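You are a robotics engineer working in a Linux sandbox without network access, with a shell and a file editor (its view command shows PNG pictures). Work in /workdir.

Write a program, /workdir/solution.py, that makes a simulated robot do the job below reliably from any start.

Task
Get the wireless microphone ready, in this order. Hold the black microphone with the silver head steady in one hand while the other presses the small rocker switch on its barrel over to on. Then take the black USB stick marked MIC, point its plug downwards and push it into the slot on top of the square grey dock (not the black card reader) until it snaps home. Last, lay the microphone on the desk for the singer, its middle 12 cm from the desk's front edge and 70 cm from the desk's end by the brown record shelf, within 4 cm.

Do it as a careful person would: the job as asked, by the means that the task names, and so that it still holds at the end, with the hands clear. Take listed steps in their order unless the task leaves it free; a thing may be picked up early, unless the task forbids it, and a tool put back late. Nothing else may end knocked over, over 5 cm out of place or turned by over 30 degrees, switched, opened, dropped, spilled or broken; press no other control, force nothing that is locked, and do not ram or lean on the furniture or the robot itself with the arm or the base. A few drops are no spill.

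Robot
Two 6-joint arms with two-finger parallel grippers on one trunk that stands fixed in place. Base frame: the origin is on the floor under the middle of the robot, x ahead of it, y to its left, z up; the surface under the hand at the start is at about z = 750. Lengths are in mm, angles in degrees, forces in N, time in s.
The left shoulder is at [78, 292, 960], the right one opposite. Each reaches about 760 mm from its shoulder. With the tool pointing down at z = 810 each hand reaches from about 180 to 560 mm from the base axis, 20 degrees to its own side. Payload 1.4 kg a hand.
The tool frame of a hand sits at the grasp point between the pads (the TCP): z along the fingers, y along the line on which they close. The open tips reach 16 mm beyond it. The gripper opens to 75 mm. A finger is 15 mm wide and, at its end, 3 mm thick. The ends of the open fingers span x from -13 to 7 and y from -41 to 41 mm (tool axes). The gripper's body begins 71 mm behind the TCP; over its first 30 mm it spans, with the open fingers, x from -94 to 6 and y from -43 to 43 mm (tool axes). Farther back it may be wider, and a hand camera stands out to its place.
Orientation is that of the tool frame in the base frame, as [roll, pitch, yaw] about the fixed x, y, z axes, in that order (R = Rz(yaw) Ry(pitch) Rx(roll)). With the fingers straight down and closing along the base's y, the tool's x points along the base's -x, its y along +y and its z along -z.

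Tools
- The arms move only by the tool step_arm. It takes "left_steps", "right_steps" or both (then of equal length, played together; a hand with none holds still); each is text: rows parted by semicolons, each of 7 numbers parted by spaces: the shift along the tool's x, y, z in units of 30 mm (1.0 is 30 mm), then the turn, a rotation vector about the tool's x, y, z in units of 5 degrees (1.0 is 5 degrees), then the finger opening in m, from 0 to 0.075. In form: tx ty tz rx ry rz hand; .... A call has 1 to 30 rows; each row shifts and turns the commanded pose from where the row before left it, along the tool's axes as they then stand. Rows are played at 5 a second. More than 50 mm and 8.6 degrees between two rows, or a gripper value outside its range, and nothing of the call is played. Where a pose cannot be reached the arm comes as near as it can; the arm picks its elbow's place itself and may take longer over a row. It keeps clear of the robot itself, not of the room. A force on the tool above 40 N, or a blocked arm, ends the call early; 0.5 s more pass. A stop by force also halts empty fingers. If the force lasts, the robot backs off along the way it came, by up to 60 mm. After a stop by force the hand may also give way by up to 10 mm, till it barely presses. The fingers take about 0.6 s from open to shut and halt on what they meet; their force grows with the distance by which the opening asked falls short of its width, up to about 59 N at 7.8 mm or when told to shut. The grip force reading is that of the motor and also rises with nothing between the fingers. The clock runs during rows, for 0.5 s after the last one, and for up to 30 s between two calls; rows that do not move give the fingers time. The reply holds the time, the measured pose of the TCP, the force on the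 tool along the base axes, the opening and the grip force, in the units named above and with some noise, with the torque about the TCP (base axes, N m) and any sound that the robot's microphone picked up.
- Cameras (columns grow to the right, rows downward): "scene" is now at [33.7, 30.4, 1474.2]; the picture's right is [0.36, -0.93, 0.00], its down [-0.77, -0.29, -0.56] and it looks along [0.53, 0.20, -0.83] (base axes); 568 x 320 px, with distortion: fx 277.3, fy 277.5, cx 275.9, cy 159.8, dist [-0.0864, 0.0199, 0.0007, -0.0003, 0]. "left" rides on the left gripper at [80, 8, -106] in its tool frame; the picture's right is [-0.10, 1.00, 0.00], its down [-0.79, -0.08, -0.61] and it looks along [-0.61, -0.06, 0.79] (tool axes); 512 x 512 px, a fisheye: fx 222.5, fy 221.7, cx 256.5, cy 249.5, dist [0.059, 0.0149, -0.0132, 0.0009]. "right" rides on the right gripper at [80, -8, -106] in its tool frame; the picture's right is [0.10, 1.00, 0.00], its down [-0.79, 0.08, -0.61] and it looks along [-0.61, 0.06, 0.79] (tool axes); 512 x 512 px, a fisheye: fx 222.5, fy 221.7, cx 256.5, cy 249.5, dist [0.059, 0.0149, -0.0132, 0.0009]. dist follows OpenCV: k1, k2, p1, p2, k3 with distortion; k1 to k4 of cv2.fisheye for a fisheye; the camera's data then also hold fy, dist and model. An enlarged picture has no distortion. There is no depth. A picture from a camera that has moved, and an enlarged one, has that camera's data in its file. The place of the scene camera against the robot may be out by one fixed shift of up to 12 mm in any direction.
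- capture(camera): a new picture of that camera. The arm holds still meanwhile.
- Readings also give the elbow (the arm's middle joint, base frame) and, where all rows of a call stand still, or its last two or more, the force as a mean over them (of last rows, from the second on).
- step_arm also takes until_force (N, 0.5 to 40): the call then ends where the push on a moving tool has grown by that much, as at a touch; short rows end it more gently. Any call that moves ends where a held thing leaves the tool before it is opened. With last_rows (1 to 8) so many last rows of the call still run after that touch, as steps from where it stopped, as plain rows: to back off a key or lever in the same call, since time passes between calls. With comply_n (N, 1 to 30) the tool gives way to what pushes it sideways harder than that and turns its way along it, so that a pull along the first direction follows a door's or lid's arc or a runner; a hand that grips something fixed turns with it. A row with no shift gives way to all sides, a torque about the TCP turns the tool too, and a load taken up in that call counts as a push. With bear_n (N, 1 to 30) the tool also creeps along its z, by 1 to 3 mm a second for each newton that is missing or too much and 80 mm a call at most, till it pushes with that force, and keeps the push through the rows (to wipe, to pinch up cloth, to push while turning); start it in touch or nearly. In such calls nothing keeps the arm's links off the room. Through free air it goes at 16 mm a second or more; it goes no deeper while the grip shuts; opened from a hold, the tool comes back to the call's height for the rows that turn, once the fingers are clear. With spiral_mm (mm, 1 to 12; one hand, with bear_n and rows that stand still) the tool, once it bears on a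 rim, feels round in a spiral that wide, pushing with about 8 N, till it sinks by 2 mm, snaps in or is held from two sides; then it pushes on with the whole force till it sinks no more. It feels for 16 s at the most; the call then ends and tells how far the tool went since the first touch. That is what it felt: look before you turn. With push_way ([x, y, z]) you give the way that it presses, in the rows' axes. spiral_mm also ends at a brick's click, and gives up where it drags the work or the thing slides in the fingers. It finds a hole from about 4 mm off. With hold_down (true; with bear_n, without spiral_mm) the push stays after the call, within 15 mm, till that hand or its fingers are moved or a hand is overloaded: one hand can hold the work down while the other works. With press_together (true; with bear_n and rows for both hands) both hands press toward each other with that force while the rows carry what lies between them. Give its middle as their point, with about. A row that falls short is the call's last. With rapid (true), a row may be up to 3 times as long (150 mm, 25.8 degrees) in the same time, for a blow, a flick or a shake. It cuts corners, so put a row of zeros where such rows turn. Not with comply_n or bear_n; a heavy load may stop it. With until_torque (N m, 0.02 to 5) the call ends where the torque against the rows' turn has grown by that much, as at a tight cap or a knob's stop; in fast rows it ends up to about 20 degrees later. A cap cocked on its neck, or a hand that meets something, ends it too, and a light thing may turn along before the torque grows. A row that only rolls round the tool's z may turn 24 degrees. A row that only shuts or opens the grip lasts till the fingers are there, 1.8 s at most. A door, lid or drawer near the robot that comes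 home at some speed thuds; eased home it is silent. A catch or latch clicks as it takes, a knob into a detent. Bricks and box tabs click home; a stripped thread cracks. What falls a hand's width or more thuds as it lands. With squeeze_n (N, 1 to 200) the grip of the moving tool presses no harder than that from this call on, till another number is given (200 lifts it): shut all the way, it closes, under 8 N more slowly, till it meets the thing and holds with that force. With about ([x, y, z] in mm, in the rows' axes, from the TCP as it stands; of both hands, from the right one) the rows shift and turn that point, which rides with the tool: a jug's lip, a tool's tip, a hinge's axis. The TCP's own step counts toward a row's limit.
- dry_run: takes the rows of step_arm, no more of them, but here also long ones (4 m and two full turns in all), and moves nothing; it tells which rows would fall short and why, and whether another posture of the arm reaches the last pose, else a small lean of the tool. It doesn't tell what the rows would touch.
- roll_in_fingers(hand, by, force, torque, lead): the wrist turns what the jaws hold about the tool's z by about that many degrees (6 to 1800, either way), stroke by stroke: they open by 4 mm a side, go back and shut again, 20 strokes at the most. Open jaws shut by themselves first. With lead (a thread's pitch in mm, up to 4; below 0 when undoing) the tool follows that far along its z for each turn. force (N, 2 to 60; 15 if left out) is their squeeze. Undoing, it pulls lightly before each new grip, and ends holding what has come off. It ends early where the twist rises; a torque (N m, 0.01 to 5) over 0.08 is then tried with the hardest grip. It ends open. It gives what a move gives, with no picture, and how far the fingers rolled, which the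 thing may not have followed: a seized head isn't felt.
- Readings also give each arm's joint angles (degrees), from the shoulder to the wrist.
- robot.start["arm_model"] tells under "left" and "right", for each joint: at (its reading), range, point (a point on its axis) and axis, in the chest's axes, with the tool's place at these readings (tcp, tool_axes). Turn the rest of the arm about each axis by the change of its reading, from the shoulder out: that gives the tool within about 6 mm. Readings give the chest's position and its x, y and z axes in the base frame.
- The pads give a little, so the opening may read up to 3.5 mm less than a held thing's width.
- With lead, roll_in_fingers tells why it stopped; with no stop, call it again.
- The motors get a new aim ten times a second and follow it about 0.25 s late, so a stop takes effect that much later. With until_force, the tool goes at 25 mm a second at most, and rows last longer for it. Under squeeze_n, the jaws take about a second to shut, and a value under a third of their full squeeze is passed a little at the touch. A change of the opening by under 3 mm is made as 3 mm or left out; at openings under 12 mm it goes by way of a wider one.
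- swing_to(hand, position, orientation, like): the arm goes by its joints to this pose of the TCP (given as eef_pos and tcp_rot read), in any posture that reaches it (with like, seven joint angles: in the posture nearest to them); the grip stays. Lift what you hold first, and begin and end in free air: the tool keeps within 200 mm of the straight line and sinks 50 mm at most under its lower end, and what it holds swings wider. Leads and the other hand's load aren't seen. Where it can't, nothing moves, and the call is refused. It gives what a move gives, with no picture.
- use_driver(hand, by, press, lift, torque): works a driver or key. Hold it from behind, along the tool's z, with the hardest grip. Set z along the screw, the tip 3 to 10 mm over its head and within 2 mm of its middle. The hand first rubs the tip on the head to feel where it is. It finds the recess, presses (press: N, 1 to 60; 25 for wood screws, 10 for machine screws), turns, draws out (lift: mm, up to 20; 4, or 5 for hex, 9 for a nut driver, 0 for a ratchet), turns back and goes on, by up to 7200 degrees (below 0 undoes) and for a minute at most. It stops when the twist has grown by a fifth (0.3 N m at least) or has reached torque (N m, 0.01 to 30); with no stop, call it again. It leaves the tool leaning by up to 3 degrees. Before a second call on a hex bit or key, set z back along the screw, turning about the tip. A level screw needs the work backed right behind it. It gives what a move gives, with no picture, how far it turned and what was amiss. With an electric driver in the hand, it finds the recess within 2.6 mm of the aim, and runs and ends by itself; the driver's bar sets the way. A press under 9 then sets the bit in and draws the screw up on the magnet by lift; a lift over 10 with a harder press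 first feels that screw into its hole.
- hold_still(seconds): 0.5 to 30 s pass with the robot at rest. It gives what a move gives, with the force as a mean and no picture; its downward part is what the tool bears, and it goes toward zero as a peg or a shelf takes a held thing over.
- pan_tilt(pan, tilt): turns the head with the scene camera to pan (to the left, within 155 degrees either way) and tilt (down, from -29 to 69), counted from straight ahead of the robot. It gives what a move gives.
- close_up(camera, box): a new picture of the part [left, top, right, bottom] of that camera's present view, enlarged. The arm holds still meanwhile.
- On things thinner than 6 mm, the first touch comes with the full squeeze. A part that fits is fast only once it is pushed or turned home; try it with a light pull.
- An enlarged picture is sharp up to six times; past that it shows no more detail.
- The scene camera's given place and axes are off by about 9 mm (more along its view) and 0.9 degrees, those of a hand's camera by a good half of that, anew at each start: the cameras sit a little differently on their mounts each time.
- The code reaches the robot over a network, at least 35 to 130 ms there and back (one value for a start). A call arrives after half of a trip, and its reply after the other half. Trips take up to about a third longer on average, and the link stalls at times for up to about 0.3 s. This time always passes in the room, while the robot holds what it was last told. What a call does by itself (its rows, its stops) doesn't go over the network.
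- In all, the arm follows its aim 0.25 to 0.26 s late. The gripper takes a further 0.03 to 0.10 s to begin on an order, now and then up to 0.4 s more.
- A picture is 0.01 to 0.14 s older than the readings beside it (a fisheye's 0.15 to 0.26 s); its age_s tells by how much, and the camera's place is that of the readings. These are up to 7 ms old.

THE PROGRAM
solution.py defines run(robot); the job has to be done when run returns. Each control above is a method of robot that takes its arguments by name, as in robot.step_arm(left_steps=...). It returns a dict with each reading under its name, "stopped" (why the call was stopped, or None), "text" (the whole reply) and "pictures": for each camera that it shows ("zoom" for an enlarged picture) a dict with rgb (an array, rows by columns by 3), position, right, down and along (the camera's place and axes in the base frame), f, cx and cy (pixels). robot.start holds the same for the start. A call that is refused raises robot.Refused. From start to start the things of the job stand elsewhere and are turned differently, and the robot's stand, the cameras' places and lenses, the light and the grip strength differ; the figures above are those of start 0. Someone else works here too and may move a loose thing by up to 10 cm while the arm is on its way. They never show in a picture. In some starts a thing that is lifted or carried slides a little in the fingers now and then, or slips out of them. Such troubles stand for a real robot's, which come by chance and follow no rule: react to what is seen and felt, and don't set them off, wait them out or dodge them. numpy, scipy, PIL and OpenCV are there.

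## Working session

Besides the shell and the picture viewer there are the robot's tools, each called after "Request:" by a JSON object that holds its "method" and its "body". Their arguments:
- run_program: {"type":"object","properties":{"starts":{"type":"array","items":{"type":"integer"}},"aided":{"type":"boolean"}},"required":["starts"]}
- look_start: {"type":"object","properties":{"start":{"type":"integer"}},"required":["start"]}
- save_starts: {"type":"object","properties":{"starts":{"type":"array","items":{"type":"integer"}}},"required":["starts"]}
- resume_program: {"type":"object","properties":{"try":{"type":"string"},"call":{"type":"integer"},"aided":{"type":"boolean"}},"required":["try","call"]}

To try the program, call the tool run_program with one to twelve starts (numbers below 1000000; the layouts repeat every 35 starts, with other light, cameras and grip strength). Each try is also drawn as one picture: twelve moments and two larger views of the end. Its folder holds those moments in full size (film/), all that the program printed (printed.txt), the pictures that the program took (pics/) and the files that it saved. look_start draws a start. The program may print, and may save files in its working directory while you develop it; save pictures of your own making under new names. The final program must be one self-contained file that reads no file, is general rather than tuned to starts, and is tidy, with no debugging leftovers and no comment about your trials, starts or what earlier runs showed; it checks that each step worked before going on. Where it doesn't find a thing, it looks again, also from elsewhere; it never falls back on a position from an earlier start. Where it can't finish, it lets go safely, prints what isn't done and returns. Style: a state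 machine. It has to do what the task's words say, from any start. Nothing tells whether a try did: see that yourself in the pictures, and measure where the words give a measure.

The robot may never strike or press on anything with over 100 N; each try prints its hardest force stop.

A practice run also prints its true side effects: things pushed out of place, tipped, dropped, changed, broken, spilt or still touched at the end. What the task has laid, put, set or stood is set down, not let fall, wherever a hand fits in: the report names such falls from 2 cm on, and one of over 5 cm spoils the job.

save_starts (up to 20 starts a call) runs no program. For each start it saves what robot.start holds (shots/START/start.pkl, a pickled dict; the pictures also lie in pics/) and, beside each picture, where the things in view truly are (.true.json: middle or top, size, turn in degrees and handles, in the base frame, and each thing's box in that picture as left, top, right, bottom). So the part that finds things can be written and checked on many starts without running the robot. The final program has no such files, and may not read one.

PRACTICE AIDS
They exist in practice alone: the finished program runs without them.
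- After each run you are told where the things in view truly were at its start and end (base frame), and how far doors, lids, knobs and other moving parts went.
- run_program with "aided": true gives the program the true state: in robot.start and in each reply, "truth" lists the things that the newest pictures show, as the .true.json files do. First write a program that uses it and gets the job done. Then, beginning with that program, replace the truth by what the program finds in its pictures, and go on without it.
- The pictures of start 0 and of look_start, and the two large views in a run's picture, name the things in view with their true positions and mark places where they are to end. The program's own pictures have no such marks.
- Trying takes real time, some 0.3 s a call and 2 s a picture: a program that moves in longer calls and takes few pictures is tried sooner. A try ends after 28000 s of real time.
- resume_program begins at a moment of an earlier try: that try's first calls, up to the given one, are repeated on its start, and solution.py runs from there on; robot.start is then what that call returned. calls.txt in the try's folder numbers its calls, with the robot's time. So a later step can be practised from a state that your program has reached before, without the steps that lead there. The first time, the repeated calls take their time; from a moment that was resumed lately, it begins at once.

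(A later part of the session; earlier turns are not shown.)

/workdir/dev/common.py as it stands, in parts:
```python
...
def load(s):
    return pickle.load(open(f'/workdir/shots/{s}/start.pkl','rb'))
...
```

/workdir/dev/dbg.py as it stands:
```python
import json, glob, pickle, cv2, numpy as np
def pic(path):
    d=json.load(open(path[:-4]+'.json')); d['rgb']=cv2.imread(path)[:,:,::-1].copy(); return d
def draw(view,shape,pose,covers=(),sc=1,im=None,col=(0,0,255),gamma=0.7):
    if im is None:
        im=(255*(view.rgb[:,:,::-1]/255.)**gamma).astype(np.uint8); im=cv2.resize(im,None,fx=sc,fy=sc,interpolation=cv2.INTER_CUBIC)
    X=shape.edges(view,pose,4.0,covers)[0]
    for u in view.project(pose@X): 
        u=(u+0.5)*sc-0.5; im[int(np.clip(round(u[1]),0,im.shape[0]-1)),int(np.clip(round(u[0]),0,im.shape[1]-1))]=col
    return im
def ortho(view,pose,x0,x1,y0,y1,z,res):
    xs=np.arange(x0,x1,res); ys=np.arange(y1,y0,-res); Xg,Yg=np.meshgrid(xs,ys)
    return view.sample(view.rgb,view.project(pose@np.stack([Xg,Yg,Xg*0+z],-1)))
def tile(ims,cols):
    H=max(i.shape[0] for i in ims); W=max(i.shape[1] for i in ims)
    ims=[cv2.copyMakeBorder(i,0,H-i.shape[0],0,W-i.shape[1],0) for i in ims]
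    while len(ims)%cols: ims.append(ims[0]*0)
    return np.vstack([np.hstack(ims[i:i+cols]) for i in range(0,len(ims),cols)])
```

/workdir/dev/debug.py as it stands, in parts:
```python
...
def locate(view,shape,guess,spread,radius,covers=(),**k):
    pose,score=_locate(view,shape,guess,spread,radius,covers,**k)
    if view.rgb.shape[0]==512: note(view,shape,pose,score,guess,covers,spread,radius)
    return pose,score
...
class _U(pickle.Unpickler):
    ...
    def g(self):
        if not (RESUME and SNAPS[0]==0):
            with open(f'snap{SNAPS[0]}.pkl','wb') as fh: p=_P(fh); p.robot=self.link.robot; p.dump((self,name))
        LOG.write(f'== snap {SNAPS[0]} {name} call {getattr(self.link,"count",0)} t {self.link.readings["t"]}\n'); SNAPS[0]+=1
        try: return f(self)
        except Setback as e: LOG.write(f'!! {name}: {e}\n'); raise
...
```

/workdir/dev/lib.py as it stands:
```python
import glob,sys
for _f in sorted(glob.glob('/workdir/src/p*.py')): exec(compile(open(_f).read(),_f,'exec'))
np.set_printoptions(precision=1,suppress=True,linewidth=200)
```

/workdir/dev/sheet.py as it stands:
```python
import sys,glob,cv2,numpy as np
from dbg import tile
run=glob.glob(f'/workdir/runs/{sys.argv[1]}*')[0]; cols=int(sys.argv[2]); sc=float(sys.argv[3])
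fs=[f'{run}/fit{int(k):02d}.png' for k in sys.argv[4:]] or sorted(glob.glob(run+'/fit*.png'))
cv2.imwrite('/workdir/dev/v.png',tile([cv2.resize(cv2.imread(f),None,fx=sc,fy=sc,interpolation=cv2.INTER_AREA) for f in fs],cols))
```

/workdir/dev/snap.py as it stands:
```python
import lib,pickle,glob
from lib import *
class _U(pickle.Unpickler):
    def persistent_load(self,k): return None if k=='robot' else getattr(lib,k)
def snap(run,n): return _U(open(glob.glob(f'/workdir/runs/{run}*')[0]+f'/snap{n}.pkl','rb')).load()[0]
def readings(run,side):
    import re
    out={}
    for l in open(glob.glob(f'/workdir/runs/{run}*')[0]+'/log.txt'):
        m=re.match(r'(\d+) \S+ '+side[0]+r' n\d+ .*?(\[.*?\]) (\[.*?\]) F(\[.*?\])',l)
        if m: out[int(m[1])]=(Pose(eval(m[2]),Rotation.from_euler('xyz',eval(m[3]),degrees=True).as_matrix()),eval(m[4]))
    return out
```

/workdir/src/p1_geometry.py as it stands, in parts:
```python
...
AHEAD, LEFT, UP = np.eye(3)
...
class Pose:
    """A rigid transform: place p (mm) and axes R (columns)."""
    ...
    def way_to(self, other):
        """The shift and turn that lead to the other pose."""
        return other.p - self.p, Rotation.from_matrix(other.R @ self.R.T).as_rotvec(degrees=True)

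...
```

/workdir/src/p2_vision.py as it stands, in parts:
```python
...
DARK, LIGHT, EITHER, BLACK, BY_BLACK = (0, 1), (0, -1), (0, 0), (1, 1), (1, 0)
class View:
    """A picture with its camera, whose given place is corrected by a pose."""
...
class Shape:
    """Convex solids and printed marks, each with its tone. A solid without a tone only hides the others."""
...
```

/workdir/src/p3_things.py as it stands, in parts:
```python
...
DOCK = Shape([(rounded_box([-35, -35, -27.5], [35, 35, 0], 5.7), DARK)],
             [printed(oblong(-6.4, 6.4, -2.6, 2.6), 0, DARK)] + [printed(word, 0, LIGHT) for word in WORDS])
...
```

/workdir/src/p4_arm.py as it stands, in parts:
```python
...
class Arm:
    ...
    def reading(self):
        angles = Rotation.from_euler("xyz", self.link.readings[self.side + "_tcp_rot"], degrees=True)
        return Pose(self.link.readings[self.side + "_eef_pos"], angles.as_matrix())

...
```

```bash
cd /workdir && grep -v '^[0-9]' runs/037_start0/log.txt | grep -v '^   fit.*\(off\|on\) ' | cut -c1-170 | head -190
```

```text
== snap 0 clear_hands call 0 t 0.0
== snap 1 survey call 3 t 9.2
# find microphone [571. 134. 750.] 0.67 (array([557.5, 112. , 771.5]), -71, 0)
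# find dock [655. -88. 750.] 0.75 (array([639.2, -89.2, 777.7]), 91, 0)
# find MIC stick [451.  -1. 750.] 0.9 (array([447. ,  -2.3, 754.5]), -46, 0)
# goal [396.6 -79.2 750. ]
== snap 2 gauge_cameras call 9 t 11.8
   fit 0 other 0.52 [-5.9  1.5  3.6] [-0.1 -0.   0.1]
   fit 1 other 0.57 [3.2 1.1 2.2] [ 0.1 -0.1  0. ]
== snap 3 take_mic call 17 t 44.9
# mic grips [(np.float64(17.349598418433857), 45), (np.float64(29.196282526748263), 30), (np.float64(18.090654649209252), 15), (np.float64(6.183362137290177), 0)]
   fit 2 mic 0.98 [ 15.1   5.7 -10.2] [-1.5 -0.6 -0.4]
   fit 3 mic 0.67 [-5.2 -3.2  6.4] [0.5 0.3 1.6]
# touched [-7.1 -4.7 -7.2] [ 1.   0.2 -1.2] [-0.8 -0.5 -0.9]
== snap 4 offer_mic call 36 t 75.4
   fit 4 mic 0.91 [ 14.9  26.4 -25.1] [-0.8  0.3  2.2]
   fit 5 mic 0.86 [-4.4  1.9  5.4] [4.  1.7 2.2]
== snap 5 press_switch call 45 t 93.4
   fit 8 mic 0.86 [-2.2  2.4  5.4] [0.3 0.2 0.6]
   fit 11 mic 0.84 [-0.1 -0.4  2.2] [-0.2 -0.1 -0.2]
# tip [-0.  -0.5  6.7]
# pressed 3.0 true [486.0, -22.0, 800.0] tilt 81 roll -11 yaw -74 sw [481.0, 2.0, 813.0] 10.0 | believed [485.3 -47.2 811. ] pitch 12 roll -15 yaw -73 sw [483.  -22.1 824
   fit 14 mic 0.87 [ 2.3 -2.1 -3.5] [1.  0.4 0.6]
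== snap 6 return_mic call 68 t 119.6
== snap 7 survey call 80 t 151.5
# find microphone [571. 128. 750.] 0.77 (array([563. , 112. , 771.5]), -70, 0)
# find dock [655. -88. 750.] 0.77 (array([639.2, -89.1, 777.7]), 91, 0)
# find MIC stick [451.  -1. 750.] 0.9 (array([447. ,  -2.3, 754.5]), -46, 0)
# goal [396.6 -79.2 750. ]
== snap 8 take_stick call 86 t 153.7
# insertion 13.722358819836 0 55 room 9.644897190086061
   fit 17 stick 0.80 [-6.5 22.7 -8.1] [-1.2 -0.6  2.5]
   fit 18 stick 0.77 [ 2.2 -0.  -1.4] [-0.7  0.2  0.1]
# touched [  4.7 -25.    4.1] [ 1.9  0.4 -2.6] [-0.5  0.4  0.2]
== snap 9 aim_stick call 97 t 182.9
   fit 19 stick 0.97 [ 1.9 -1.3 -4.6] [-0.1  1.8  0.2]
   fit 20 dock 0.74 [ 7.7 -2.2  4.3] [ 1.   0.7 -1.3]
   fit 21 dock 0.54 [0.1 0.4 0.1] [-0.7  0.9  0.3]
   fit 22 stick 0.94 [0.8 1.1 0.4] [ 0.1  0.3 -0.5]
== snap 10 enter_slot call 108 t 198.6
# corners [-1. -1.  0.] [1. 1. 0.] [-1.  1.  0.]
   fit 23 dock 0.70 [-0.7 -0.7  1.5] [ 0.7  0.8 -0.2]
   fit 24 stick 0.71 [-0.3  0.2 -0.1] [-0.2 -0.6 -0.4]
# plug [3.1 5.  1.7] [ 14.2 -13.5   0.1] [ -5.4 -21.9  -2.5]
# plug [3.4 4.1 1.6] [ 13.9 -13.7   0.3] [ -5.4 -21.9  -2.5]
# plug [ 0.9 -1.2  1. ] [ 14.4 -14.6   0.6] [ -5.4 -21.9  -2.5]
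   fit 25 dock 0.72 [ 3.7 -1.7 -0.6] [-0.6  0.3  1.2]
# entered [2.5 2.3 1.7]
== snap 11 withdraw_plug call 119 t 213.7
   fit 26 dock 0.76 [0.5 1.  1.5] [0.5 0.3 0.2]
== snap 12 enter_slot call 123 t 218.8
# corners [-1. -1.  0.] [1. 1. 0.] [-1.  1.  0.]
   fit 27 dock 0.74 [-1.2  3.3 -0.2] [-0.  -0.   0.2]
   fit 28 stick 0.79 [ 0.2 -0.3  0.2] [ 0.1 -0.  -0.1]
# plug [-0.3  3.9  1.5] [ 14.  -14.1  -0.1] [ -9.3 -24.3  -3.4]
# plug [0.  3.4 0.9] [ 14.  -14.   -0.1] [ -9.3 -24.3  -3.4]
# plug [-3.3 -3.1  0.7] [ 14.6 -14.5   0.4] [ -9.3 -24.3  -3.4]
   fit 29 dock 0.76 [ 3.1 -3.6 -1.1] [-0.4  0.1  0.1]
# entered [ 0.4 -0.3  1.8]
== snap 13 withdraw_plug call 134 t 233.7
   fit 30 dock 0.87 [5.5 1.4 0.8] [0.8 2.3 1.3]
== snap 14 enter_slot call 138 t 238.8
# corners [-1. -1.  0.] [1. 1. 0.] [-1.  1.  0.]
   fit 31 dock 0.85 [-2.   2.7  1. ] [-1.   0.4  0.1]
   fit 32 stick 0.93 [-0.1 -0.2 -0.1] [ 0.1  0.2 -0.1]
# plug [-5.8 -2.   0.9] [-13.6  14.    0.1] [-19.  -24.8  -4.5]
# plug [-5.8 -1.8  0.7] [-13.7  14.1   0. ] [-19.  -24.8  -4.5]
# plug [-0.1  4.5 -1.7] [-14.2  14.5  -0.4] [-19.  -24.8  -4.5]
   fit 33 dock 0.66 [-3.9  0.6 -1.1] [ 0.9 -0.8 -0. ]
# entered [-0.8  0.7 -0.6]
== snap 15 withdraw_plug call 149 t 254.5
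   fit 34 dock 0.88 [-0.3 -0.6  1.7] [ 0.1  0.1 -0.8]
== snap 16 enter_slot call 153 t 259.6
# corners [-1. -1.  0.] [1. 1. 0.] [-1.  1.  0.]
   fit 35 dock 0.87 [ 1.3 -3.1 -0.1] [ 0.1 -0.1 -0.1]
   fit 36 stick 0.90 [-0.1 -0.1 -0. ] [-0.2  0.3  0. ]
# plug [-4.2  0.6  0.8] [-13.5  14.2   0.3] [-15.9 -21.5  -4.8]
# plug [-4.2  0.7 -0.4] [-13.5  14.3   0.2] [-15.9 -21.5  -4.8]
# plug [ 1.3  5.1 -1.4] [-14.1  14.4  -0.4] [-15.9 -21.5  -4.8]
   fit 37 dock 0.72 [-4.2  3.9 -1.8] [-0.2 -0.1 -0.3]
# entered [-2.6  1.1  0.3]
== snap 17 withdraw_plug call 163 t 272.3
   fit 38 dock 0.83 [-0.4 -0.9  1.7] [ 0.3  0.2 -0.3]
== snap 18 enter_slot call 166 t 275.8
# corners [-1. -1.  0.] [1. 1. 0.] [-1.  1.  0.]
   fit 39 dock 0.80 [ 0.5 -4.3 -0.7] [ 0.  -0.8  0.2]
   fit 40 stick 0.86 [-0.1 -0.1 -0.2] [-0.  -0.2  0.2]
# plug [ 2.9 -0.6  0.4] [-13.7 -13.9   0. ] [-11.3 -20.4  -3.7]
# plug [ 2.9 -0.9 -0. ] [-13.7 -14.    0. ] [-11.3 -20.4  -3.7]
# plug [-2.6  3.8 -1.9] [-15.3 -14.9   0.4] [-11.3 -20.4  -3.7]
   fit 41 dock 0.37 [-2.2 -1.4 -7. ] [-0.2 -0.1  0.1]
# entered [-1.4  1.6  5. ]
== snap 19 withdraw_plug call 176 t 289.4
   fit 42 dock 0.60 [0.6 0.9 2.1] [ 0.4 -0.4 -0.1]
== snap 20 enter_slot call 179 t 292.8
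# corners [-1. -1.  0.] [1. 1. 0.] [-1.  1.  0.]
   fit 43 dock 0.60 [-1.2  2.2 -0.1] [ 0.1  0.2 -0. ]
   fit 44 stick 0.93 [0.3 0.1 0.3] [ 0.1 -0.2 -0.2]
# plug [ 0.1 -3.9  6.2] [-14.5 -13.8   0. ] [ -8.5 -21.9   1.5]
# plug [-0.1 -4.5  5.9] [-14.7 -13.9  -0.1] [ -8.5 -21.9   1.5]
# plug [-4.3 -0.6  6.1] [-16.6 -14.7   0.3] [ -8.5 -21.9   1.5]
   fit 45 dock 0.38 [-0.8 -3.2  1.1] [ 0.4 -0.4  0.2]
# entered [-1.2 -1.6  5. ]
== snap 21 withdraw_plug call 191 t 307.8
!! withdraw_plug: the plug does not go into the slot
== snap 22 recover call 192 t 309.9
== snap 23 survey call 201 t 327.2
# find dock [655. -94. 750.] 0.83 (array([631.4, -92.7, 780.4]), 85, -5)
== snap 24 aim_stick call 205 t 329.5
   fit 46 stick 0.98 [0.1 0.3 0.1] [ 0.2 -0.7 -0.2]
   fit 47 dock 0.71 [ 9.  20.  -5.9] [0.4 3.6 1.6]
   fit 48 dock 0.64 [-1.8  1.   0.7] [0.4 0.1 0.7]
   fit 49 stick 0.95 [-0.2 -0.1 -0.5] [ 0.1  1.1 -0.2]
== snap 25 enter_slot call 217 t 347.6
# corners [ 1. -1.  0.] [-1. -1.  0.] [1. 1. 0.] [-1.  1.  0.]
   fit 50 dock 0.64 [-0.5  1.4  1. ] [-1.8 -0.5  0.3]
   fit 51 stick 0.93 [-0.   0.1  0. ] [-0.1 -0.4  0.4]
# plug [-1.  -1.6  3.7] [-13.9 -14.4  -0. ] [-13.4 -21.    1.7]
# plug [-0.9 -1.9  2.8] [-14.2 -14.3  -0.1] [-13.4 -21.    1.7]
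# plug [-6.4  1.2  3.3] [-16.3 -15.3  -0.2] [-13.4 -21.    1.7]
   fit 52 dock 0.50 [-0.3 -1.2 -1.7] [-0.8  0.5  0.2]
# entered [-5.2  1.   4.8]
== snap 26 withdraw_plug call 229 t 363.5
   fit 53 dock 0.64 [1.2 0.8 0.7] [0.2 2.  0.1]
== snap 27 enter_slot call 233 t 368.1
# corners [ 1. -1.  0.] [-1. -1.  0.] [1. 1. 0.] [-1.  1.  0.]
   fit 54 dock 0.67 [-0.8  2.5 -2.4] [ 0.7  1.4 -0. ]
   fit 55 stick 0.89 [-0.   0.  -0.2] [-0.  -0.1  0.1]
# plug [-1.2  0.1  2.6] [-14.  -13.6   0.1] [-16.4 -22.6   2.3]
# plug [-1.7 -0.3  2.2] [-14.1 -13.6   0.1] [-16.4 -22.6   2.3]
# plug [-4.9  1.6  2.9] [-16.2 -14.8   0.3] [-16.4 -22.6   2.3]
   fit 56 dock 0.57 [-1.1 -4.2 -0.4] [0.2 0.6 0.2]
# entered [-0.7  1.   3.3]
== snap 28 withdraw_plug call 243 t 381.1
   fit 57 dock 0.75 [ 0.1 -0.2 -0.3] [ 1.1  3.  -0.1]
== snap 29 enter_slot call 246 t 384.5
# corners [ 1. -1.  0.] [-1. -1.  0.] [1. 1. 0.] [-1.  1.  0.]
!! enter_slot: the right arm cannot reach that far
== snap 30 recover call 246 t 384.5
== snap 31 survey call 255 t 402.8
# find dock [649. -97. 750.] 0.83 (array([627.2, -95. , 780.3]), 82, -4)
== snap 32 aim_stick call 259 t 405.1
   fit 58 stick 0.98 [0.3 0.1 0.6] [ 0.3 -0.6  0.1]
   fit 59 dock 0.73 [ 9.1 19.2 -6.5] [0.3 3.3 1.8]
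   fit 60 dock 0.66 [-2.8  3.3  1.2] [ 0.3 -0.3  0.8]
   fit 61 stick 0.96 [ 0.2 -0.  -0.6] [ 0.2  0.9 -0.7]
== snap 33 enter_slot call 269 t 421.5
# corners [ 1. -1.  0.] [-1. -1.  0.] [1. 1. 0.] [-1.  1.  0.]
!! enter_slot: the right arm cannot reach that far
== snap 34 recover call 269 t 421.5
== snap 35 survey call 278 t 440.0
# find dock [652. -97. 750.] 0.84 (array([627.4, -94.9, 780.3]), 82, -4)
== snap 36 aim_stick call 282 t 442.4
   fit 62 stick 0.97 [ 0.2 -0.1  0.3] [ 0.7 -0.9  0.2]
   fit 63 dock 0.70 [ 8.7 19.2 -6.4] [0.2 3.4 1.8]
   fit 64 dock 0.65 [-2.3  1.8  1.3] [ 0.1 -0.7  0.7]
   fit 65 stick 0.96 [-0.2 -0.  -0.2] [ 0.2  1.1 -0.2]
== snap 37 enter_slot call 292 t 459.9
# corners [ 1. -1.  0.] [-1. -1.  0.] [1. 1. 0.] [-1.  1.  0.]
   fit 66 dock 0.64 [-0.3  1.4  0.3] [-0.4 -0.1  0.4]
   fit 67 stick 0.76 [0.2 0.1 0.2] [-0.1 -0.4 -0.5]
# plug [0.3 6.1 4.2] [ 14.1 -14.   -0. ] [-11.8 -20.6   2.6]
# plug [0.6 4.8 3.8] [ 13.8 -14.   -0. ] [-11.8 -20.6   2.6]
# plug [-2.5 -3.2  2.9] [ 13.8 -14.9   0.6] [-11.8 -20.6   2.6]
   fit 68 dock 0.50 [ 4.3 -1.7 -0.7] [-0.3 -0.   0.3]
# entered [-1.5  1.3  3.9]
== snap 38 withdraw_plug call 303 t 474.6
   fit 69 dock 0.70 [-0.1 -0.1  3.6] [-0.9  3.8  3.1]
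== snap 39 enter_slot call 307 t 479.3
# corners [-1. -1.  0.] [ 1. -1.  0.] [1. 1. 0.] [-1.  1.  0.]
!! enter_slot: the right arm cannot reach that far
== snap 40 recover call 307 t 479.3
== snap 41 survey call 318 t 500.5
# find dock [658. -97. 750.] 0.76 (array([634.5, -95.9, 779.8]), 87, -3)
== snap 42 aim_stick call 322 t 502.8
   fit 70 stick 0.97 [ 0.3 -0.1  0. ] [ 0.6 -0.1  0.5]
   fit 71 dock 0.71 [ 7.9 20.  -5.2] [0.1 2.7 2.3]
   fit 72 dock 0.61 [-1.2  3.2  1.8] [0.3 0.5 1. ]
   fit 73 stick 0.96 [-0.1  0.1  0. ] [ 0.2  1.  -0.9]
== snap 43 enter_slot call 332 t 519.6
# corners [-1. -1.  0.] [ 1. -1.  0.] [1. 1. 0.] [-1.  1.  0.]
   fit 74 dock 0.53 [-0.4  2.5 -0.3] [-0.3  0.1 -0.1]
   fit 75 stick 0.93 [ 0.1 -0.3  0.2] [ 0.  -0.4  0. ]
# plug [-8.5 -1.9  3.2] [-14.4  14.1  -0.2] [-12.2 -23.5   1.6]
# plug [-8.3 -1.8  3.2] [-14.4  14.2  -0.3] [-12.2 -23.5   1.6]
# plug [-3.3  2.6  2.4] [-14.8  14.3  -1. ] [-12.2 -23.5   1.6]
   fit 76 dock 0.59 [-2.9  2.1 -0.9] [ 0.2  0.1 -0.1]
# entered [-5.1 -0.5  3. ]
== snap 44 withdraw_plug call 342 t 533.3
   fit 77 dock 0.66 [ 0.3 -0.5  1.7] [ 0.1 -0.6  0.4]
```

```bash
cd /workdir && grep -v '^[0-9]' runs/037_start0/log.txt | cut -c1-170 | tail -n +191 | tail -62; cd dev; python3 sheet.py 037 4 0.75 21 25 29 33 37 41 45 56
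```

```text
# entered [-0.2  1.8  2.9]
== snap 48 withdraw_plug call 370 t 570.0
   fit 85 dock 0.73 [ 1.2  1.4 -0.9] [ 0.7  4.3 -0.3]
== snap 49 enter_slot call 373 t 573.6
# corners [-1. -1.  0.] [ 1. -1.  0.] [1. 1. 0.] [-1.  1.  0.]
   fit 86 dock 0.62 [ 0.4 -0.1 -2.7] [ 1.2  2.  -0.2]
   fit 87 stick 0.91 [-0.   0.1 -0.5] [ 0.1 -0.4  0.3]
# plug [ 1.9 -2.4  7.1] [-14.9 -14.2   0.5] [-11.1 -17.8   3.5]
# plug [ 2.  -3.2  6.7] [-14.9 -14.1   0.4] [-11.1 -17.8   3.5]
# plug [-1.  -1.3  6.9] [-16.8 -15.5   0.8] [-11.1 -17.8   3.5]
   fit 88 dock 0.60 [-0.7 -1.5  0.7] [-1.  -2.5  0.2]
# entered [ 0.4 -2.   6. ]
== snap 50 withdraw_plug call 384 t 588.5
   fit 89 dock 0.60 [2.  1.4 1. ] [ 0.2  0.8 -0.4]
== snap 51 enter_slot call 387 t 591.8
# corners [-1. -1.  0.] [1. 1. 0.] [ 1. -1.  0.] [-1.  1.  0.]
   fit 90 dock 0.87 [-0.9  0.8  2.7] [ 0.9  0.  -2.4]
   fit 91 stick 0.72 [ 0.2 -0.2  0.2] [-0.2 -0.3 -0.5]
# plug [2.1 2.3 1.4] [ 13.7 -14.    0.4] [-10.  -18.9   0.1]
# plug [2.2 0.9 1.1] [ 13.1 -14.1   0.4] [-10.  -18.9   0.1]
# plug [-5.  -2.4 -2.8] [ 14.1 -14.5   0.4] [-10.  -18.9   0.1]
   fit 92 dock 0.78 [ 3.2 -5.4 -1.2] [-0.1 -0.2 -1.7]
# entered [ 0.2  1.  -1.3]
== snap 52 push_home call 398 t 606.4
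# plug [-0.3 -2.8 -3.5] [  8.5 -10.3   0.1] [-12.7 -13.9   1.3]
# plug [-1.3 -9.  -5.1] [ 3.3 -5.6  0.1] [-12.7 -13.9   1.3]
# plug [-3.9 -9.  -9.1] [ 0.1 -0.4  0.1] [-12.7 -13.9   1.3]
# plug [ -4.6 -11.4 -10.5] [-0.7 -0.5  0.2] [-12.7 -13.9   1.3]
   fit 93 dock 0.66 [ 5.6 -5.   0.5] [-0.9 -1.9 -1.6]
# upright [  0.4  -5.2 -10.6]
# plug [  0.1  -5.4 -10.5] [-0.4 -0.3  0.3] [-17.2  -9.9   1.4]
# plug [ -0.3  -5.8 -10.8] [-0.5 -0.3  0.4] [-17.2  -9.9   1.4]
# plug [ -0.   -5.7 -10.9] [-0.3 -0.5  0.4] [-17.2  -9.9   1.4]
# plug [ -0.   -6.5 -10.5] [-0.5 -0.5  0.3] [-17.2  -9.9   1.4]
== snap 53 leave_stick call 408 t 624.4
== snap 54 survey call 416 t 639.1
# find microphone [571. 128. 750.] 0.77 (array([563. , 112.1, 771.5]), -70, 0)
# goal [396.6 -79.2 750. ]
== snap 55 check_place call 420 t 641.3
# miss [-166.3 -191.4   -0. ]
== snap 56 take_mic call 420 t 641.3
# mic grips [(np.float64(16.897559009126553), 45), (np.float64(27.97939254395664), 30), (np.float64(16.70730841041306), 15), (np.float64(4.662214858094846), 0)]
   fit 95 mic 0.94 [12.7 10.9 -2.3] [-1.4 -0.7 -2. ]
   fit 96 mic 0.80 [-2.7 -4.6 -0.3] [1.  0.4 0.5]
!! take_mic: a move fell short: stopped in row 3 (left hand): the force on the tool passed its limit at 40 N (the readings are from after the stop); the commanded pose is
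== snap 57 recover call 437 t 680.4
== snap 58 survey call 451 t 706.8
# find microphone [532. 113. 750.] 0.75 (array([514.8,  95.7, 771.5]), -88, 0)
# goal [396.6 -79.2 750. ]
== snap 59 check_place call 455 t 709.0
# miss [-118.2 -174.9   -0. ]
== snap 60 take_mic call 455 t 709.0
# mic grips [(np.float64(14.893955639036903), 45), (np.float64(25.32770148499989), 30), (np.float64(20.466542664018963), 15), (np.float64(14.020330837088837), 0)]
   fit 97 mic 0.96 [  9.2   1.4 -15.4] [-0.3 -0.1 -0.7]
   fit 98 mic 0.64 [-7.9 -0.8  8.3] [0.6 0.1 1.4]
# touched [-0.1 -1.1 -3.9] [-0.3 -0.1 -0.7] [ 0.5 -0.4 -1.5]
== snap 61 lay_mic call 478 t 746.6
== snap 62 survey call 490 t 772.0
# find microphone [409. -64. 750.] 0.8 (array([397.1, -76. , 771.5]), -87, 0)
# goal [396.6 -79.2 750. ]
== snap 63 check_place call 494 t 774.2
# miss [-0.5 -3.2 -0. ]
```

View /workdir/dev/v.png

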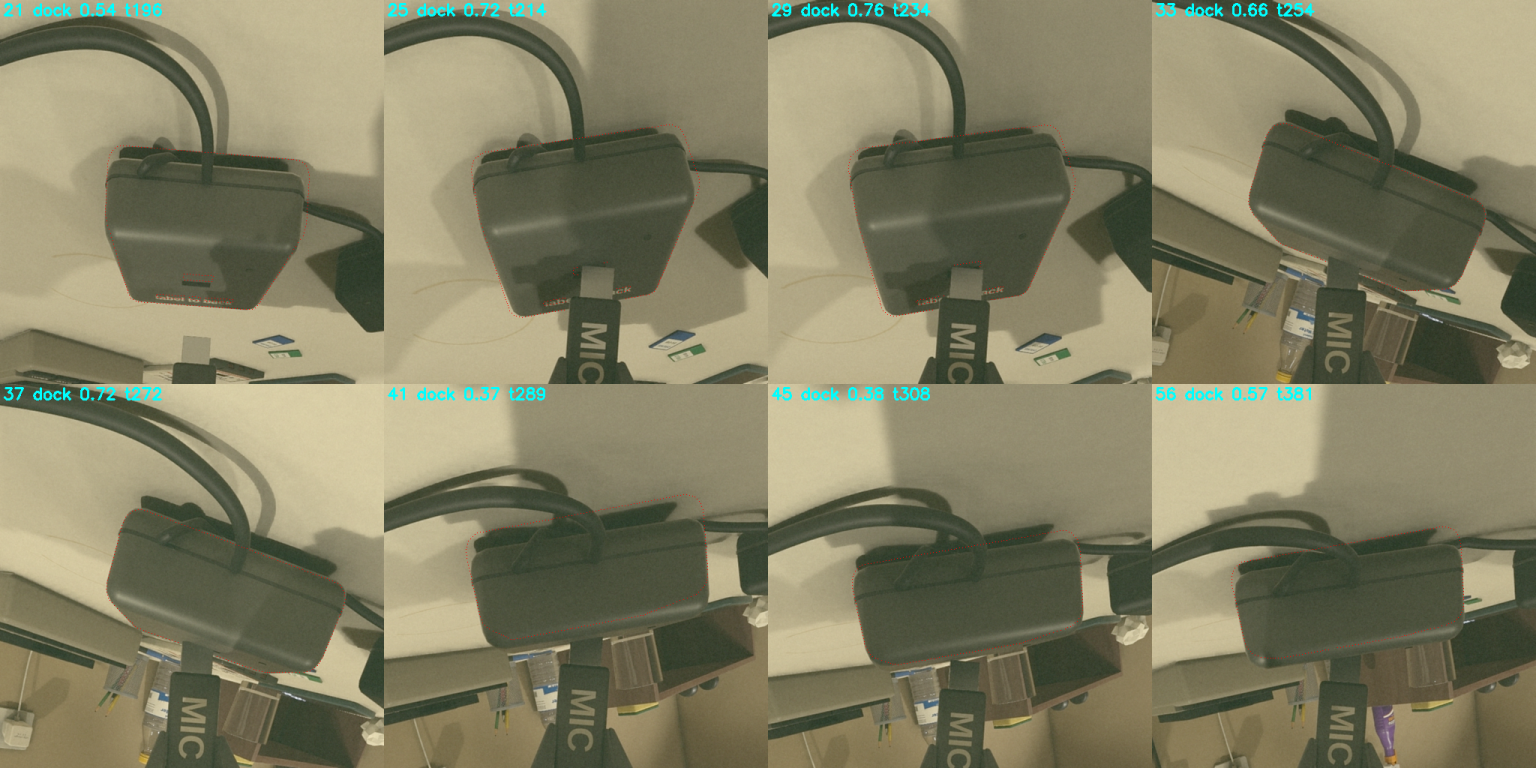

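```bash
cd /workdir/dev && cat > t16.py <<'EOF'
from lib import *
import pickle
from dbg import *
F=pickle.load(open('../runs/037_start0/fits.pkl','rb'))
ims=[]
for k in (20,21,23):
    f=F[k]; v=View(f['pic']); ims.append(draw(v,DOCK,Pose(*f['pose']),f['covers'],gamma=.6))
for k in (20,21,23):
    v=View(F[k]['pic']); ims.append(cv2.cvtColor(np.uint8(v.layers[1]*150),cv2.COLOR_GRAY2BGR))
cv2.imwrite('v.png',tile(ims,3))
EOF
python3 t16.py; grep -n "^43[0-9] \|^42[0-9] " ../runs/037_start0/log.txt | cut -c1-150
```

```text
476:421 648.9 l n20  [451.9, 198.4, 864.8] [-153.8, 37.2, 127.9] F[-3.9, 0.4, 0.6] o60.1/0.1 
477:422 651.5 l n10  [451.9, 195.0, 866.5] [-153.7, 37.6, 128.0] F[-1.2, -0.9, 0.9] o60.1/0.0 
478:423 653.9 l n9  [453.8, 196.3, 863.8] [-155.0, 38.5, 127.2] F[0.2, -0.2, 0.8] o60.1/0.0 
479:424 656.2 l n9  [459.6, 196.4, 862.6] [-156.0, 39.1, 126.3] F[-5.1, -0.8, 0.4] o60.1/0.1 
480:425 658.6 l n9  [464.2, 195.6, 864.9] [-157.4, 39.9, 125.6] F[4.1, 1.2, -0.1] o60.1/0.1 
481:426 660.8 l n8  [468.8, 195.5, 863.5] [-158.5, 40.7, 124.9] F[-1.9, -0.3, 2.6] o60.1/0.0 
483:429 666.1 l n10  [484.4, 208.0, 812.9] [-157.4, 43.4, 124.1] F[-2.5, -0.9, 1.5] o60.1/0.0 
484:430 668.2 l n8  [490.2, 210.0, 816.2] [-159.5, 44.4, 122.5] F[0.3, -0.1, -1.0] o60.1/0.1 
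486:433 672.5 l n10  [484.8, 206.0, 771.4] [-159.0, 42.9, 123.4] F[1.7, 2.6, 2.5] o59.8/0.1 
487:434 675.1 l n10  [468.6, 205.8, 770.1] [-154.6, 40.2, 127.0] F[-6.8, 2.0, 4.4] o59.5/0.1 
488:435 677.7 l n10  [468.7, 205.6, 768.1] [-152.3, 41.4, 129.3] F[-8.5, 5.0, 14.3] o59.1/0.1 
489:436 679.2 l n5  [420.1, 205.0, 781.1] [-139.5, 32.4, 137.1] F[-1.9, -0.2, 1.6] o60.1/0.1 
490:437 680.4 l n4  [435.0, 205.6, 727.7] [-138.6, 33.0, 137.8] F[3.8, 1.3, -0.8] o59.9/0.0 ['stops so far: 1, the hardest at 40 N', 'stopped in row 3
493:438 682.2 r n5  [229.0, -500.7, 1032.5] [179.9, -0.1, 180.0] F[0.1, -0.6, 0.3] o60.8/0.0 ['stops so far: 1, the hardest at 40 N']
494:439 683.5 r n4  [253.6, -525.4, 1057.9] [-175.3, 4.8, -179.8] F[-3.3, 2.0, -2.6] o60.8/0.2 ['stops so far: 1, the hardest at 40 N']
```

View /workdir/dev/v.png

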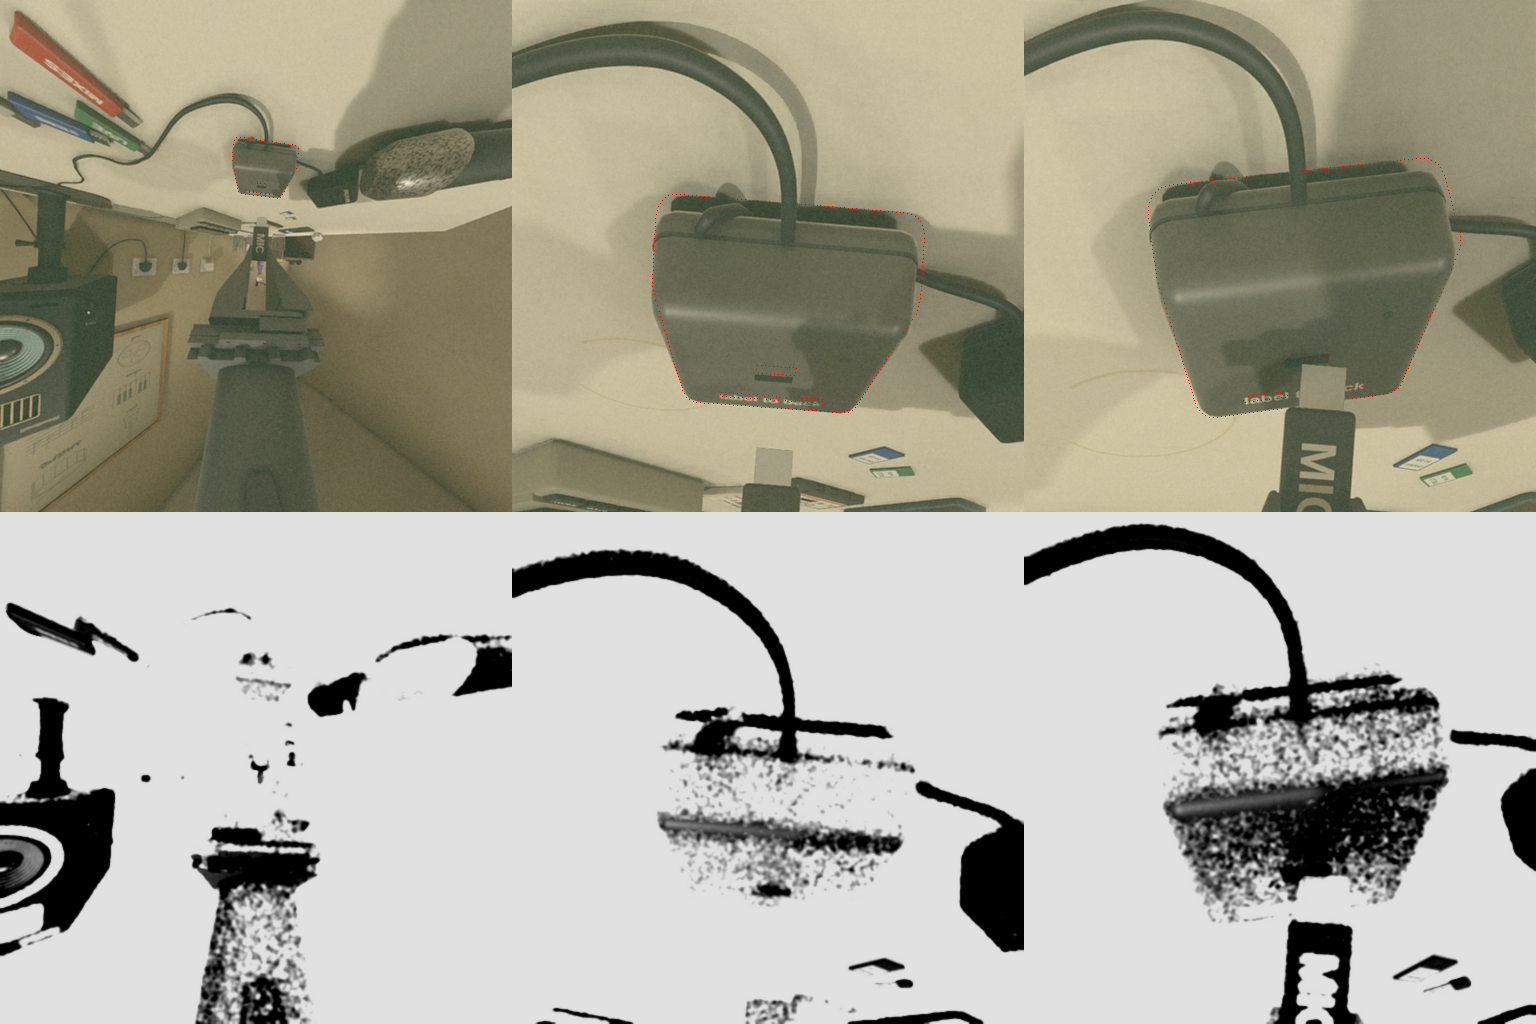

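```bash
cd /workdir && grep -E "^[0-9]+ [0-9.]+ l " runs/037_start0/log.txt | awk '$1>70 && $1<425' | cut -c1-120; grep -E "^(19[2-9]|20[01]) " runs/037_start0/log.txt | cut -c1-200; cd dev; python3 - <<'EOF'
from snap import *
for n in (4,7,10,12,14,22,23,31,35,41,54):
    j=snap('037',n); print(n,'L',np.round(j.left.lead,1),j.left.reading.way_to(j.left.aim),'R',np.round(j.right.lead,1))
EOF
```

```text
71 131.1 l n5  [464.3, 36.8, 808.5] [-176.2, 58.6, 110.8] F[0.4, -0.9, -4.7] o30.9/59.1 
72 134.9 l n16  [538.6, 196.9, 808.4] [179.4, 59.0, 109.9] F[-4.5, -1.8, -1.2] o30.9/59.2 
73 136.9 l n7  [537.9, 198.1, 780.2] [179.9, 51.7, 110.4] F[-3.8, -0.7, -0.3] o30.9/59.4 
74 138.7 l n6  [539.7, 198.2, 772.3] [179.3, 51.8, 110.0] F[-3.3, 0.7, 0.2] o30.9/58.7 
75 140.0 l n4  [540.0, 197.7, 771.9] [179.1, 52.0, 109.3] F[-3.1, -1.2, -0.9] o30.9/59.0 
76 141.6 l n5  [539.6, 197.5, 771.7] [179.3, 52.0, 109.7] F[4.1, -1.0, -1.4] o30.9/59.0 
77 143.2 l n5  [539.3, 198.1, 771.2] [179.5, 52.0, 109.9] F[1.3, 0.5, -0.6] o35.0/0.0 
78 144.9 l n5  [538.1, 198.0, 770.9] [179.9, 51.9, 110.2] F[2.1, 0.5, -0.7] o60.1/0.0 
79 146.9 l n7  [538.0, 197.9, 839.9] [179.6, 52.1, 110.0] F[-0.2, -1.1, -1.9] o60.1/0.0 
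80 151.5 l n20  [252.2, 469.6, 1030.0] [-179.9, 0.6, 179.8] F[1.8, 0.2, -1.5] o60.1/0.0 
193 311.7 l n5  [251.3, 470.3, 1033.1] [179.5, 0.9, -179.6] F[0.9, 1.0, 1.4] o75.0/0.0 
194 313.1 l n4  [272.8, 484.6, 1058.3] [176.2, 5.7, -179.7] F[-2.6, -1.8, -2.6] o75.0/0.0 
195 314.4 l n4  [273.3, 485.8, 1060.6] [175.8, 6.0, -179.9] F[-0.1, 0.6, -1.6] o75.0/0.1 
196 315.8 l n4  [272.6, 485.5, 1063.8] [175.4, 6.6, -179.9] F[2.4, 1.4, 1.5] o75.0/0.1 
197 317.2 l n4  [272.5, 485.1, 1061.4] [175.7, 6.1, -179.9] F[0.0, 0.1, 2.4] o75.0/0.1 
198 318.5 l n4  [272.3, 485.3, 1059.2] [176.1, 5.7, -179.7] F[1.0, 0.3, 1.6] o75.0/0.0 
199 320.5 l n7  [246.8, 468.2, 1032.1] [-179.8, -0.4, -179.9] F[2.9, 1.2, 1.2] o75.0/0.1 
247 386.6 l n5  [245.8, 467.7, 1031.9] [-179.8, -0.4, -179.9] F[0.3, 1.1, 0.6] o75.0/0.1 
248 388.0 l n4  [270.7, 487.1, 1056.7] [176.2, 5.2, 179.9] F[1.2, 0.3, 1.3] o75.0/0.1 
249 389.6 l n5  [270.9, 485.8, 1059.5] [175.8, 5.5, 180.0] F[1.7, 1.8, 0.9] o75.0/0.1 
250 391.1 l n5  [270.2, 486.0, 1061.6] [175.8, 5.9, 179.9] F[3.5, 0.9, 2.5] o75.0/0.0 
251 392.7 l n5  [270.7, 485.6, 1058.4] [176.1, 5.4, -179.9] F[-0.5, -0.4, 2.2] o75.0/0.1 
252 394.3 l n5  [271.2, 486.1, 1056.5] [176.3, 5.0, 179.8] F[1.0, 0.8, 1.8] o75.0/0.0 
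253 396.2 l n7  [245.8, 467.5, 1031.4] [-179.7, -0.7, -179.8] F[3.8, 1.8, 2.2] o75.0/0.1 
270 423.8 l n5  [245.4, 467.0, 1031.2] [-179.7, -0.7, -179.9] F[1.1, 0.6, 1.2] o75.0/0.0 
271 425.2 l n4  [270.4, 486.0, 1055.6] [176.3, 4.8, -179.9] F[-3.3, -2.4, -3.8] o75.0/0.0 
272 426.8 l n5  [270.6, 485.0, 1058.9] [175.9, 5.3, 179.9] F[1.9, 1.2, -0.2] o75.0/0.1 
273 428.4 l n5  [268.7, 484.8, 1060.1] [175.6, 5.5, 180.0] F[-0.3, 0.0, -1.8] o75.0/0.1 
274 429.7 l n4  [271.2, 484.6, 1056.6] [176.2, 5.1, 180.0] F[-2.6, -2.3, -2.2] o75.0/0.2 
275 431.3 l n5  [271.4, 486.7, 1056.9] [176.1, 5.2, 179.9] F[-3.3, -2.4, -2.0] o75.0/0.1 
276 433.3 l n7  [247.9, 468.2, 1033.1] [-179.9, -0.2, 179.7] F[2.4, 2.4, 2.2] o75.0/0.2 
308 481.8 l n5  [247.3, 467.1, 1032.8] [-179.8, -0.2, 179.7] F[1.7, 1.7, 0.5] o75.0/0.0 
309 483.2 l n4  [273.0, 484.9, 1059.2] [176.0, 5.7, 179.0] F[-2.9, -1.4, -2.1] o75.0/0.1 
310 484.8 l n5  [273.1, 486.1, 1060.0] [175.8, 5.7, 179.4] F[-0.4, -0.9, 0.9] o75.0/0.1 
311 486.3 l n5  [273.4, 487.0, 1059.8] [175.7, 5.6, 179.8] F[-0.3, -0.4, -0.2] o75.0/0.1 
312 487.9 l n5  [272.7, 484.9, 1061.3] [175.8, 6.0, 179.2] F[2.9, 2.2, 2.1] o75.0/0.0 
313 489.5 l n5  [272.4, 485.8, 1059.1] [176.0, 5.6, 179.6] F[0.0, -0.5, 1.1] o75.0/0.0 
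314 491.4 l n7  [246.4, 467.8, 1031.7] [-179.9, -0.5, -179.8] F[3.0, 2.3, 2.6] o75.0/0.1 
421 648.9 l n20  [451.9, 198.4, 864.8] [-153.8, 37.2, 127.9] F[-3.9, 0.4, 0.6] o60.1/0.1 
422 651.5 l n10  [451.9, 195.0, 866.5] [-153.7, 37.6, 128.0] F[-1.2, -0.9, 0.9] o60.1/0.0 
423 653.9 l n9  [453.8, 196.3, 863.8] [-155.0, 38.5, 127.2] F[0.2, -0.2, 0.8] o60.1/0.0 
424 656.2 l n9  [459.6, 196.4, 862.6] [-156.0, 39.1, 126.3] F[-5.1, -0.8, 0.4] o60.1/0.1 
192 309.9 r n5  [613.0, -85.2, 821.7] [147.6, 61.0, 156.2] F[2.6, 1.0, -2.8] o17.9/58.4 
193 311.7 l n5  [251.3, 470.3, 1033.1] [179.5, 0.9, -179.6] F[0.9, 1.0, 1.4] o75.0/0.0 
194 313.1 l n4  [272.8, 484.6, 1058.3] [176.2, 5.7, -179.7] F[-2.6, -1.8, -2.6] o75.0/0.0 
195 314.4 l n4  [273.3, 485.8, 1060.6] [175.8, 6.0, -179.9] F[-0.1, 0.6, -1.6] o75.0/0.1 
196 315.8 l n4  [272.6, 485.5, 1063.8] [175.4, 6.6, -179.9] F[2.4, 1.4, 1.5] o75.0/0.1 
197 317.2 l n4  [272.5, 485.1, 1061.4] [175.7, 6.1, -179.9] F[0.0, 0.1, 2.4] o75.0/0.1 
198 318.5 l n4  [272.3, 485.3, 1059.2] [176.1, 5.7, -179.7] F[1.0, 0.3, 1.6] o75.0/0.0 
199 320.5 l n7  [246.8, 468.2, 1032.1] [-179.8, -0.4, -179.9] F[2.9, 1.2, 1.2] o75.0/0.1 
200 322.1 r n5  [611.0, -85.0, 849.5] [148.1, 60.8, 156.6] F[-0.5, -1.1, -2.3] o17.9/59.3 
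201 327.2 r n23  [335.4, -116.9, 845.7] [178.6, 22.6, -145.4] F[4.4, 0.3, -0.6] o17.9/58.7 
4 L [ 0.1 -0.7 -0.4 -1.1 -2.4 -0.1] (array([ 9.6, -4.3, 22. ]), array([-2.6, -3.6, -1.2])) R [0. 0. 0. 0. 0. 0.]
7 L [ 0.   0.  -0.1 -0.5 -0.2  0. ] (array([-1.5,  1.3,  4.1]), array([ 0.9, -0.5,  0.6])) R [0. 0. 0. 0. 0. 0.]
10 L [ 0.   0.  -0.1 -0.5 -0.2  0. ] (array([-1.1,  0.7,  2.8]), array([ 0.6, -0.3,  0.4])) R [ 0.   0.2 -0.9  0.   0.   0.1]
12 L [ 0.   0.  -0.1 -0.5 -0.2  0. ] (array([-1. ,  0.6,  2.5]), array([ 0.6, -0.2,  0.4])) R [-0.1  0.2 -1.6  0.9  0.   0. ]
14 L [ 0.   0.  -0.1 -0.5 -0.2  0. ] (array([-0.9,  0.6,  2. ]), array([ 0.5, -0.2,  0.4])) R [-0.1  0.4 -1.9  1.1  0.   0. ]
22 L [ 0.   0.  -0.1 -0.5 -0.2  0. ] (array([-0.6,  0.6,  1.1]), array([ 0.4, -0.1,  0.3])) R [ 0.4  0.3 -0.8  0.6 -0.4  0.1]
23 L [ 0.  -0.  -0.2  5.1 -0.1 -0. ] (array([-1.3, -0.4,  1.7]), array([ 0.1, -0.2, -0.3])) R [ 0.4  0.3 -0.8  0.6 -0.4  0.1]
31 L [-0.  -0.  -0.1 10.7 -0.  -0. ] (array([-0.1, -0.8,  2. ]), array([ 0.3, -0.3, -0. ])) R [ 0.1  0.2 -0.8  0.6 -0.1  0.3]
35 L [-0.1 -0.  -0.5 16.3 -0.  -0. ] (array([-0.2, -1.7,  1.4]), array([-0. , -0.4, -0.2])) R [ 0.1  0.2 -0.8  0.6 -0.1  0.3]
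41 L [-0.1 -0.  -0.2 21.9 -0.  -0.1] (array([-0.8, -0.7,  2. ]), array([ 0.1, -0.2,  0.2])) R [ 0.2  0.5 -1.2  0.7  0.2  0.2]
54 L [-0.1 -0.  -0.2 21.9 -0.  -0.1] (array([ 0.4, -0.4,  1.4]), array([ 0.,  0., -0.])) R [ 0.5  0.3 -0.6  1.   0.1  0.5]
```

```bash
cd /workdir/dev && cat > t16.py <<'EOF'
from lib import *
import pickle
from dbg import *
F=pickle.load(open('../runs/037_start0/fits.pkl','rb'))
N=Shape([(DOCK.solids[0][0],EITHER)],DOCK.marks+DOCK.marks[:1]*3)
ims=[];o=[]
for k in (21,23,30,48):
    f=F[k]; v=View(f['pic']); g=Pose(*f['pose']); M,sc=locate(v,N,g,(4,4,4,2,2,2),12,f['covers']); print(k,sc,*g.way_to(M))
    ims.append(draw(v,N,M,f['covers'],gamma=.6)[120:450,90:470])
    side=M@Pose((0,35,0),np.column_stack([-AHEAD,UP,LEFT])); im=ortho(v,side,-38,38,-32,2,0,0.2); pr=im[:,150:330].mean((1,2)); z=np.arange(2,-32,-0.2)
    print(' '.join(f'{a:.1f}:{b:.0f}' for a,b in zip(z[85:150:2],pr[85:150:2])))
    o.append(cv2.normalize(im[:,:,::-1].copy(),None,0,400,cv2.NORM_MINMAX)); 
    o.append(cv2.normalize(ortho(v,M,-38,38,-36,-2,0,0.2)[:,:,::-1].copy(),None,0,400,cv2.NORM_MINMAX))
cv2.imwrite('v.png',np.vstack([tile(ims,4),tile(o[0::2]+o[1::2],4)]))
EOF
python3 t16.py
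```

```text
21 0.9521053960474022 [ 3.2 -0.5  0.8] [0.4 2.7 0.3]
-15.0:48 -15.4:48 -15.8:48 -16.2:47 -16.6:47 -17.0:47 -17.4:45 -17.8:45 -18.2:40 -18.6:34 -19.0:35 -19.4:38 -19.8:42 -20.2:42 -20.6:42 -21.0:42 -21.4:42 -21.8:41 -22.2:40 -22.6:40 -23.0:40 -23.4:40 -23.8:42 -24.2:57 -24.6:40 -25.0:28 -25.4:29 -25.8:29 -26.2:29 -26.6:30 -27.0:29 -27.4:29 -27.8:29
23 0.8954338831564347 [ 3.2 -0.  -0.3] [0.6 2.4 1.1]
-15.0:49 -15.4:49 -15.8:49 -16.2:49 -16.6:48 -17.0:48 -17.4:48 -17.8:47 -18.2:47 -18.6:40 -19.0:36 -19.4:37 -19.8:39 -20.2:44 -20.6:43 -21.0:43 -21.4:43 -21.8:43 -22.2:43 -22.6:43 -23.0:44 -23.4:45 -23.8:53 -24.2:46 -24.6:30 -25.0:31 -25.4:31 -25.8:31 -26.2:32 -26.6:33 -27.0:35 -27.4:40 -27.8:61
30 0.935940861285815 [-1.  -0.1  0.3] [-0.1 -0.4 -0.2]
-15.0:49 -15.4:48 -15.8:48 -16.2:48 -16.6:48 -17.0:48 -17.4:47 -17.8:47 -18.2:47 -18.6:44 -19.0:36 -19.4:37 -19.8:38 -20.2:42 -20.6:44 -21.0:43 -21.4:43 -21.8:43 -22.2:42 -22.6:43 -23.0:46 -23.4:52 -23.8:54 -24.2:37 -24.6:31 -25.0:32 -25.4:32 -25.8:33 -26.2:34 -26.6:36 -27.0:52 -27.4:71 -27.8:74
48 0.9456794072397787 [0.7 0.2 2. ] [-0.8  4.1 -0. ]
-15.0:47 -15.4:47 -15.8:47 -16.2:46 -16.6:46 -17.0:46 -17.4:45 -17.8:45 -18.2:38 -18.6:34 -19.0:35 -19.4:38 -19.8:41 -20.2:41 -20.6:42 -21.0:41 -21.4:42 -21.8:41 -22.2:40 -22.6:40 -23.0:39 -23.4:40 -23.8:41 -24.2:56 -24.6:39 -25.0:28 -25.4:29 -25.8:30 -26.2:29 -26.6:30 -27.0:30 -27.4:32 -27.8:37
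```

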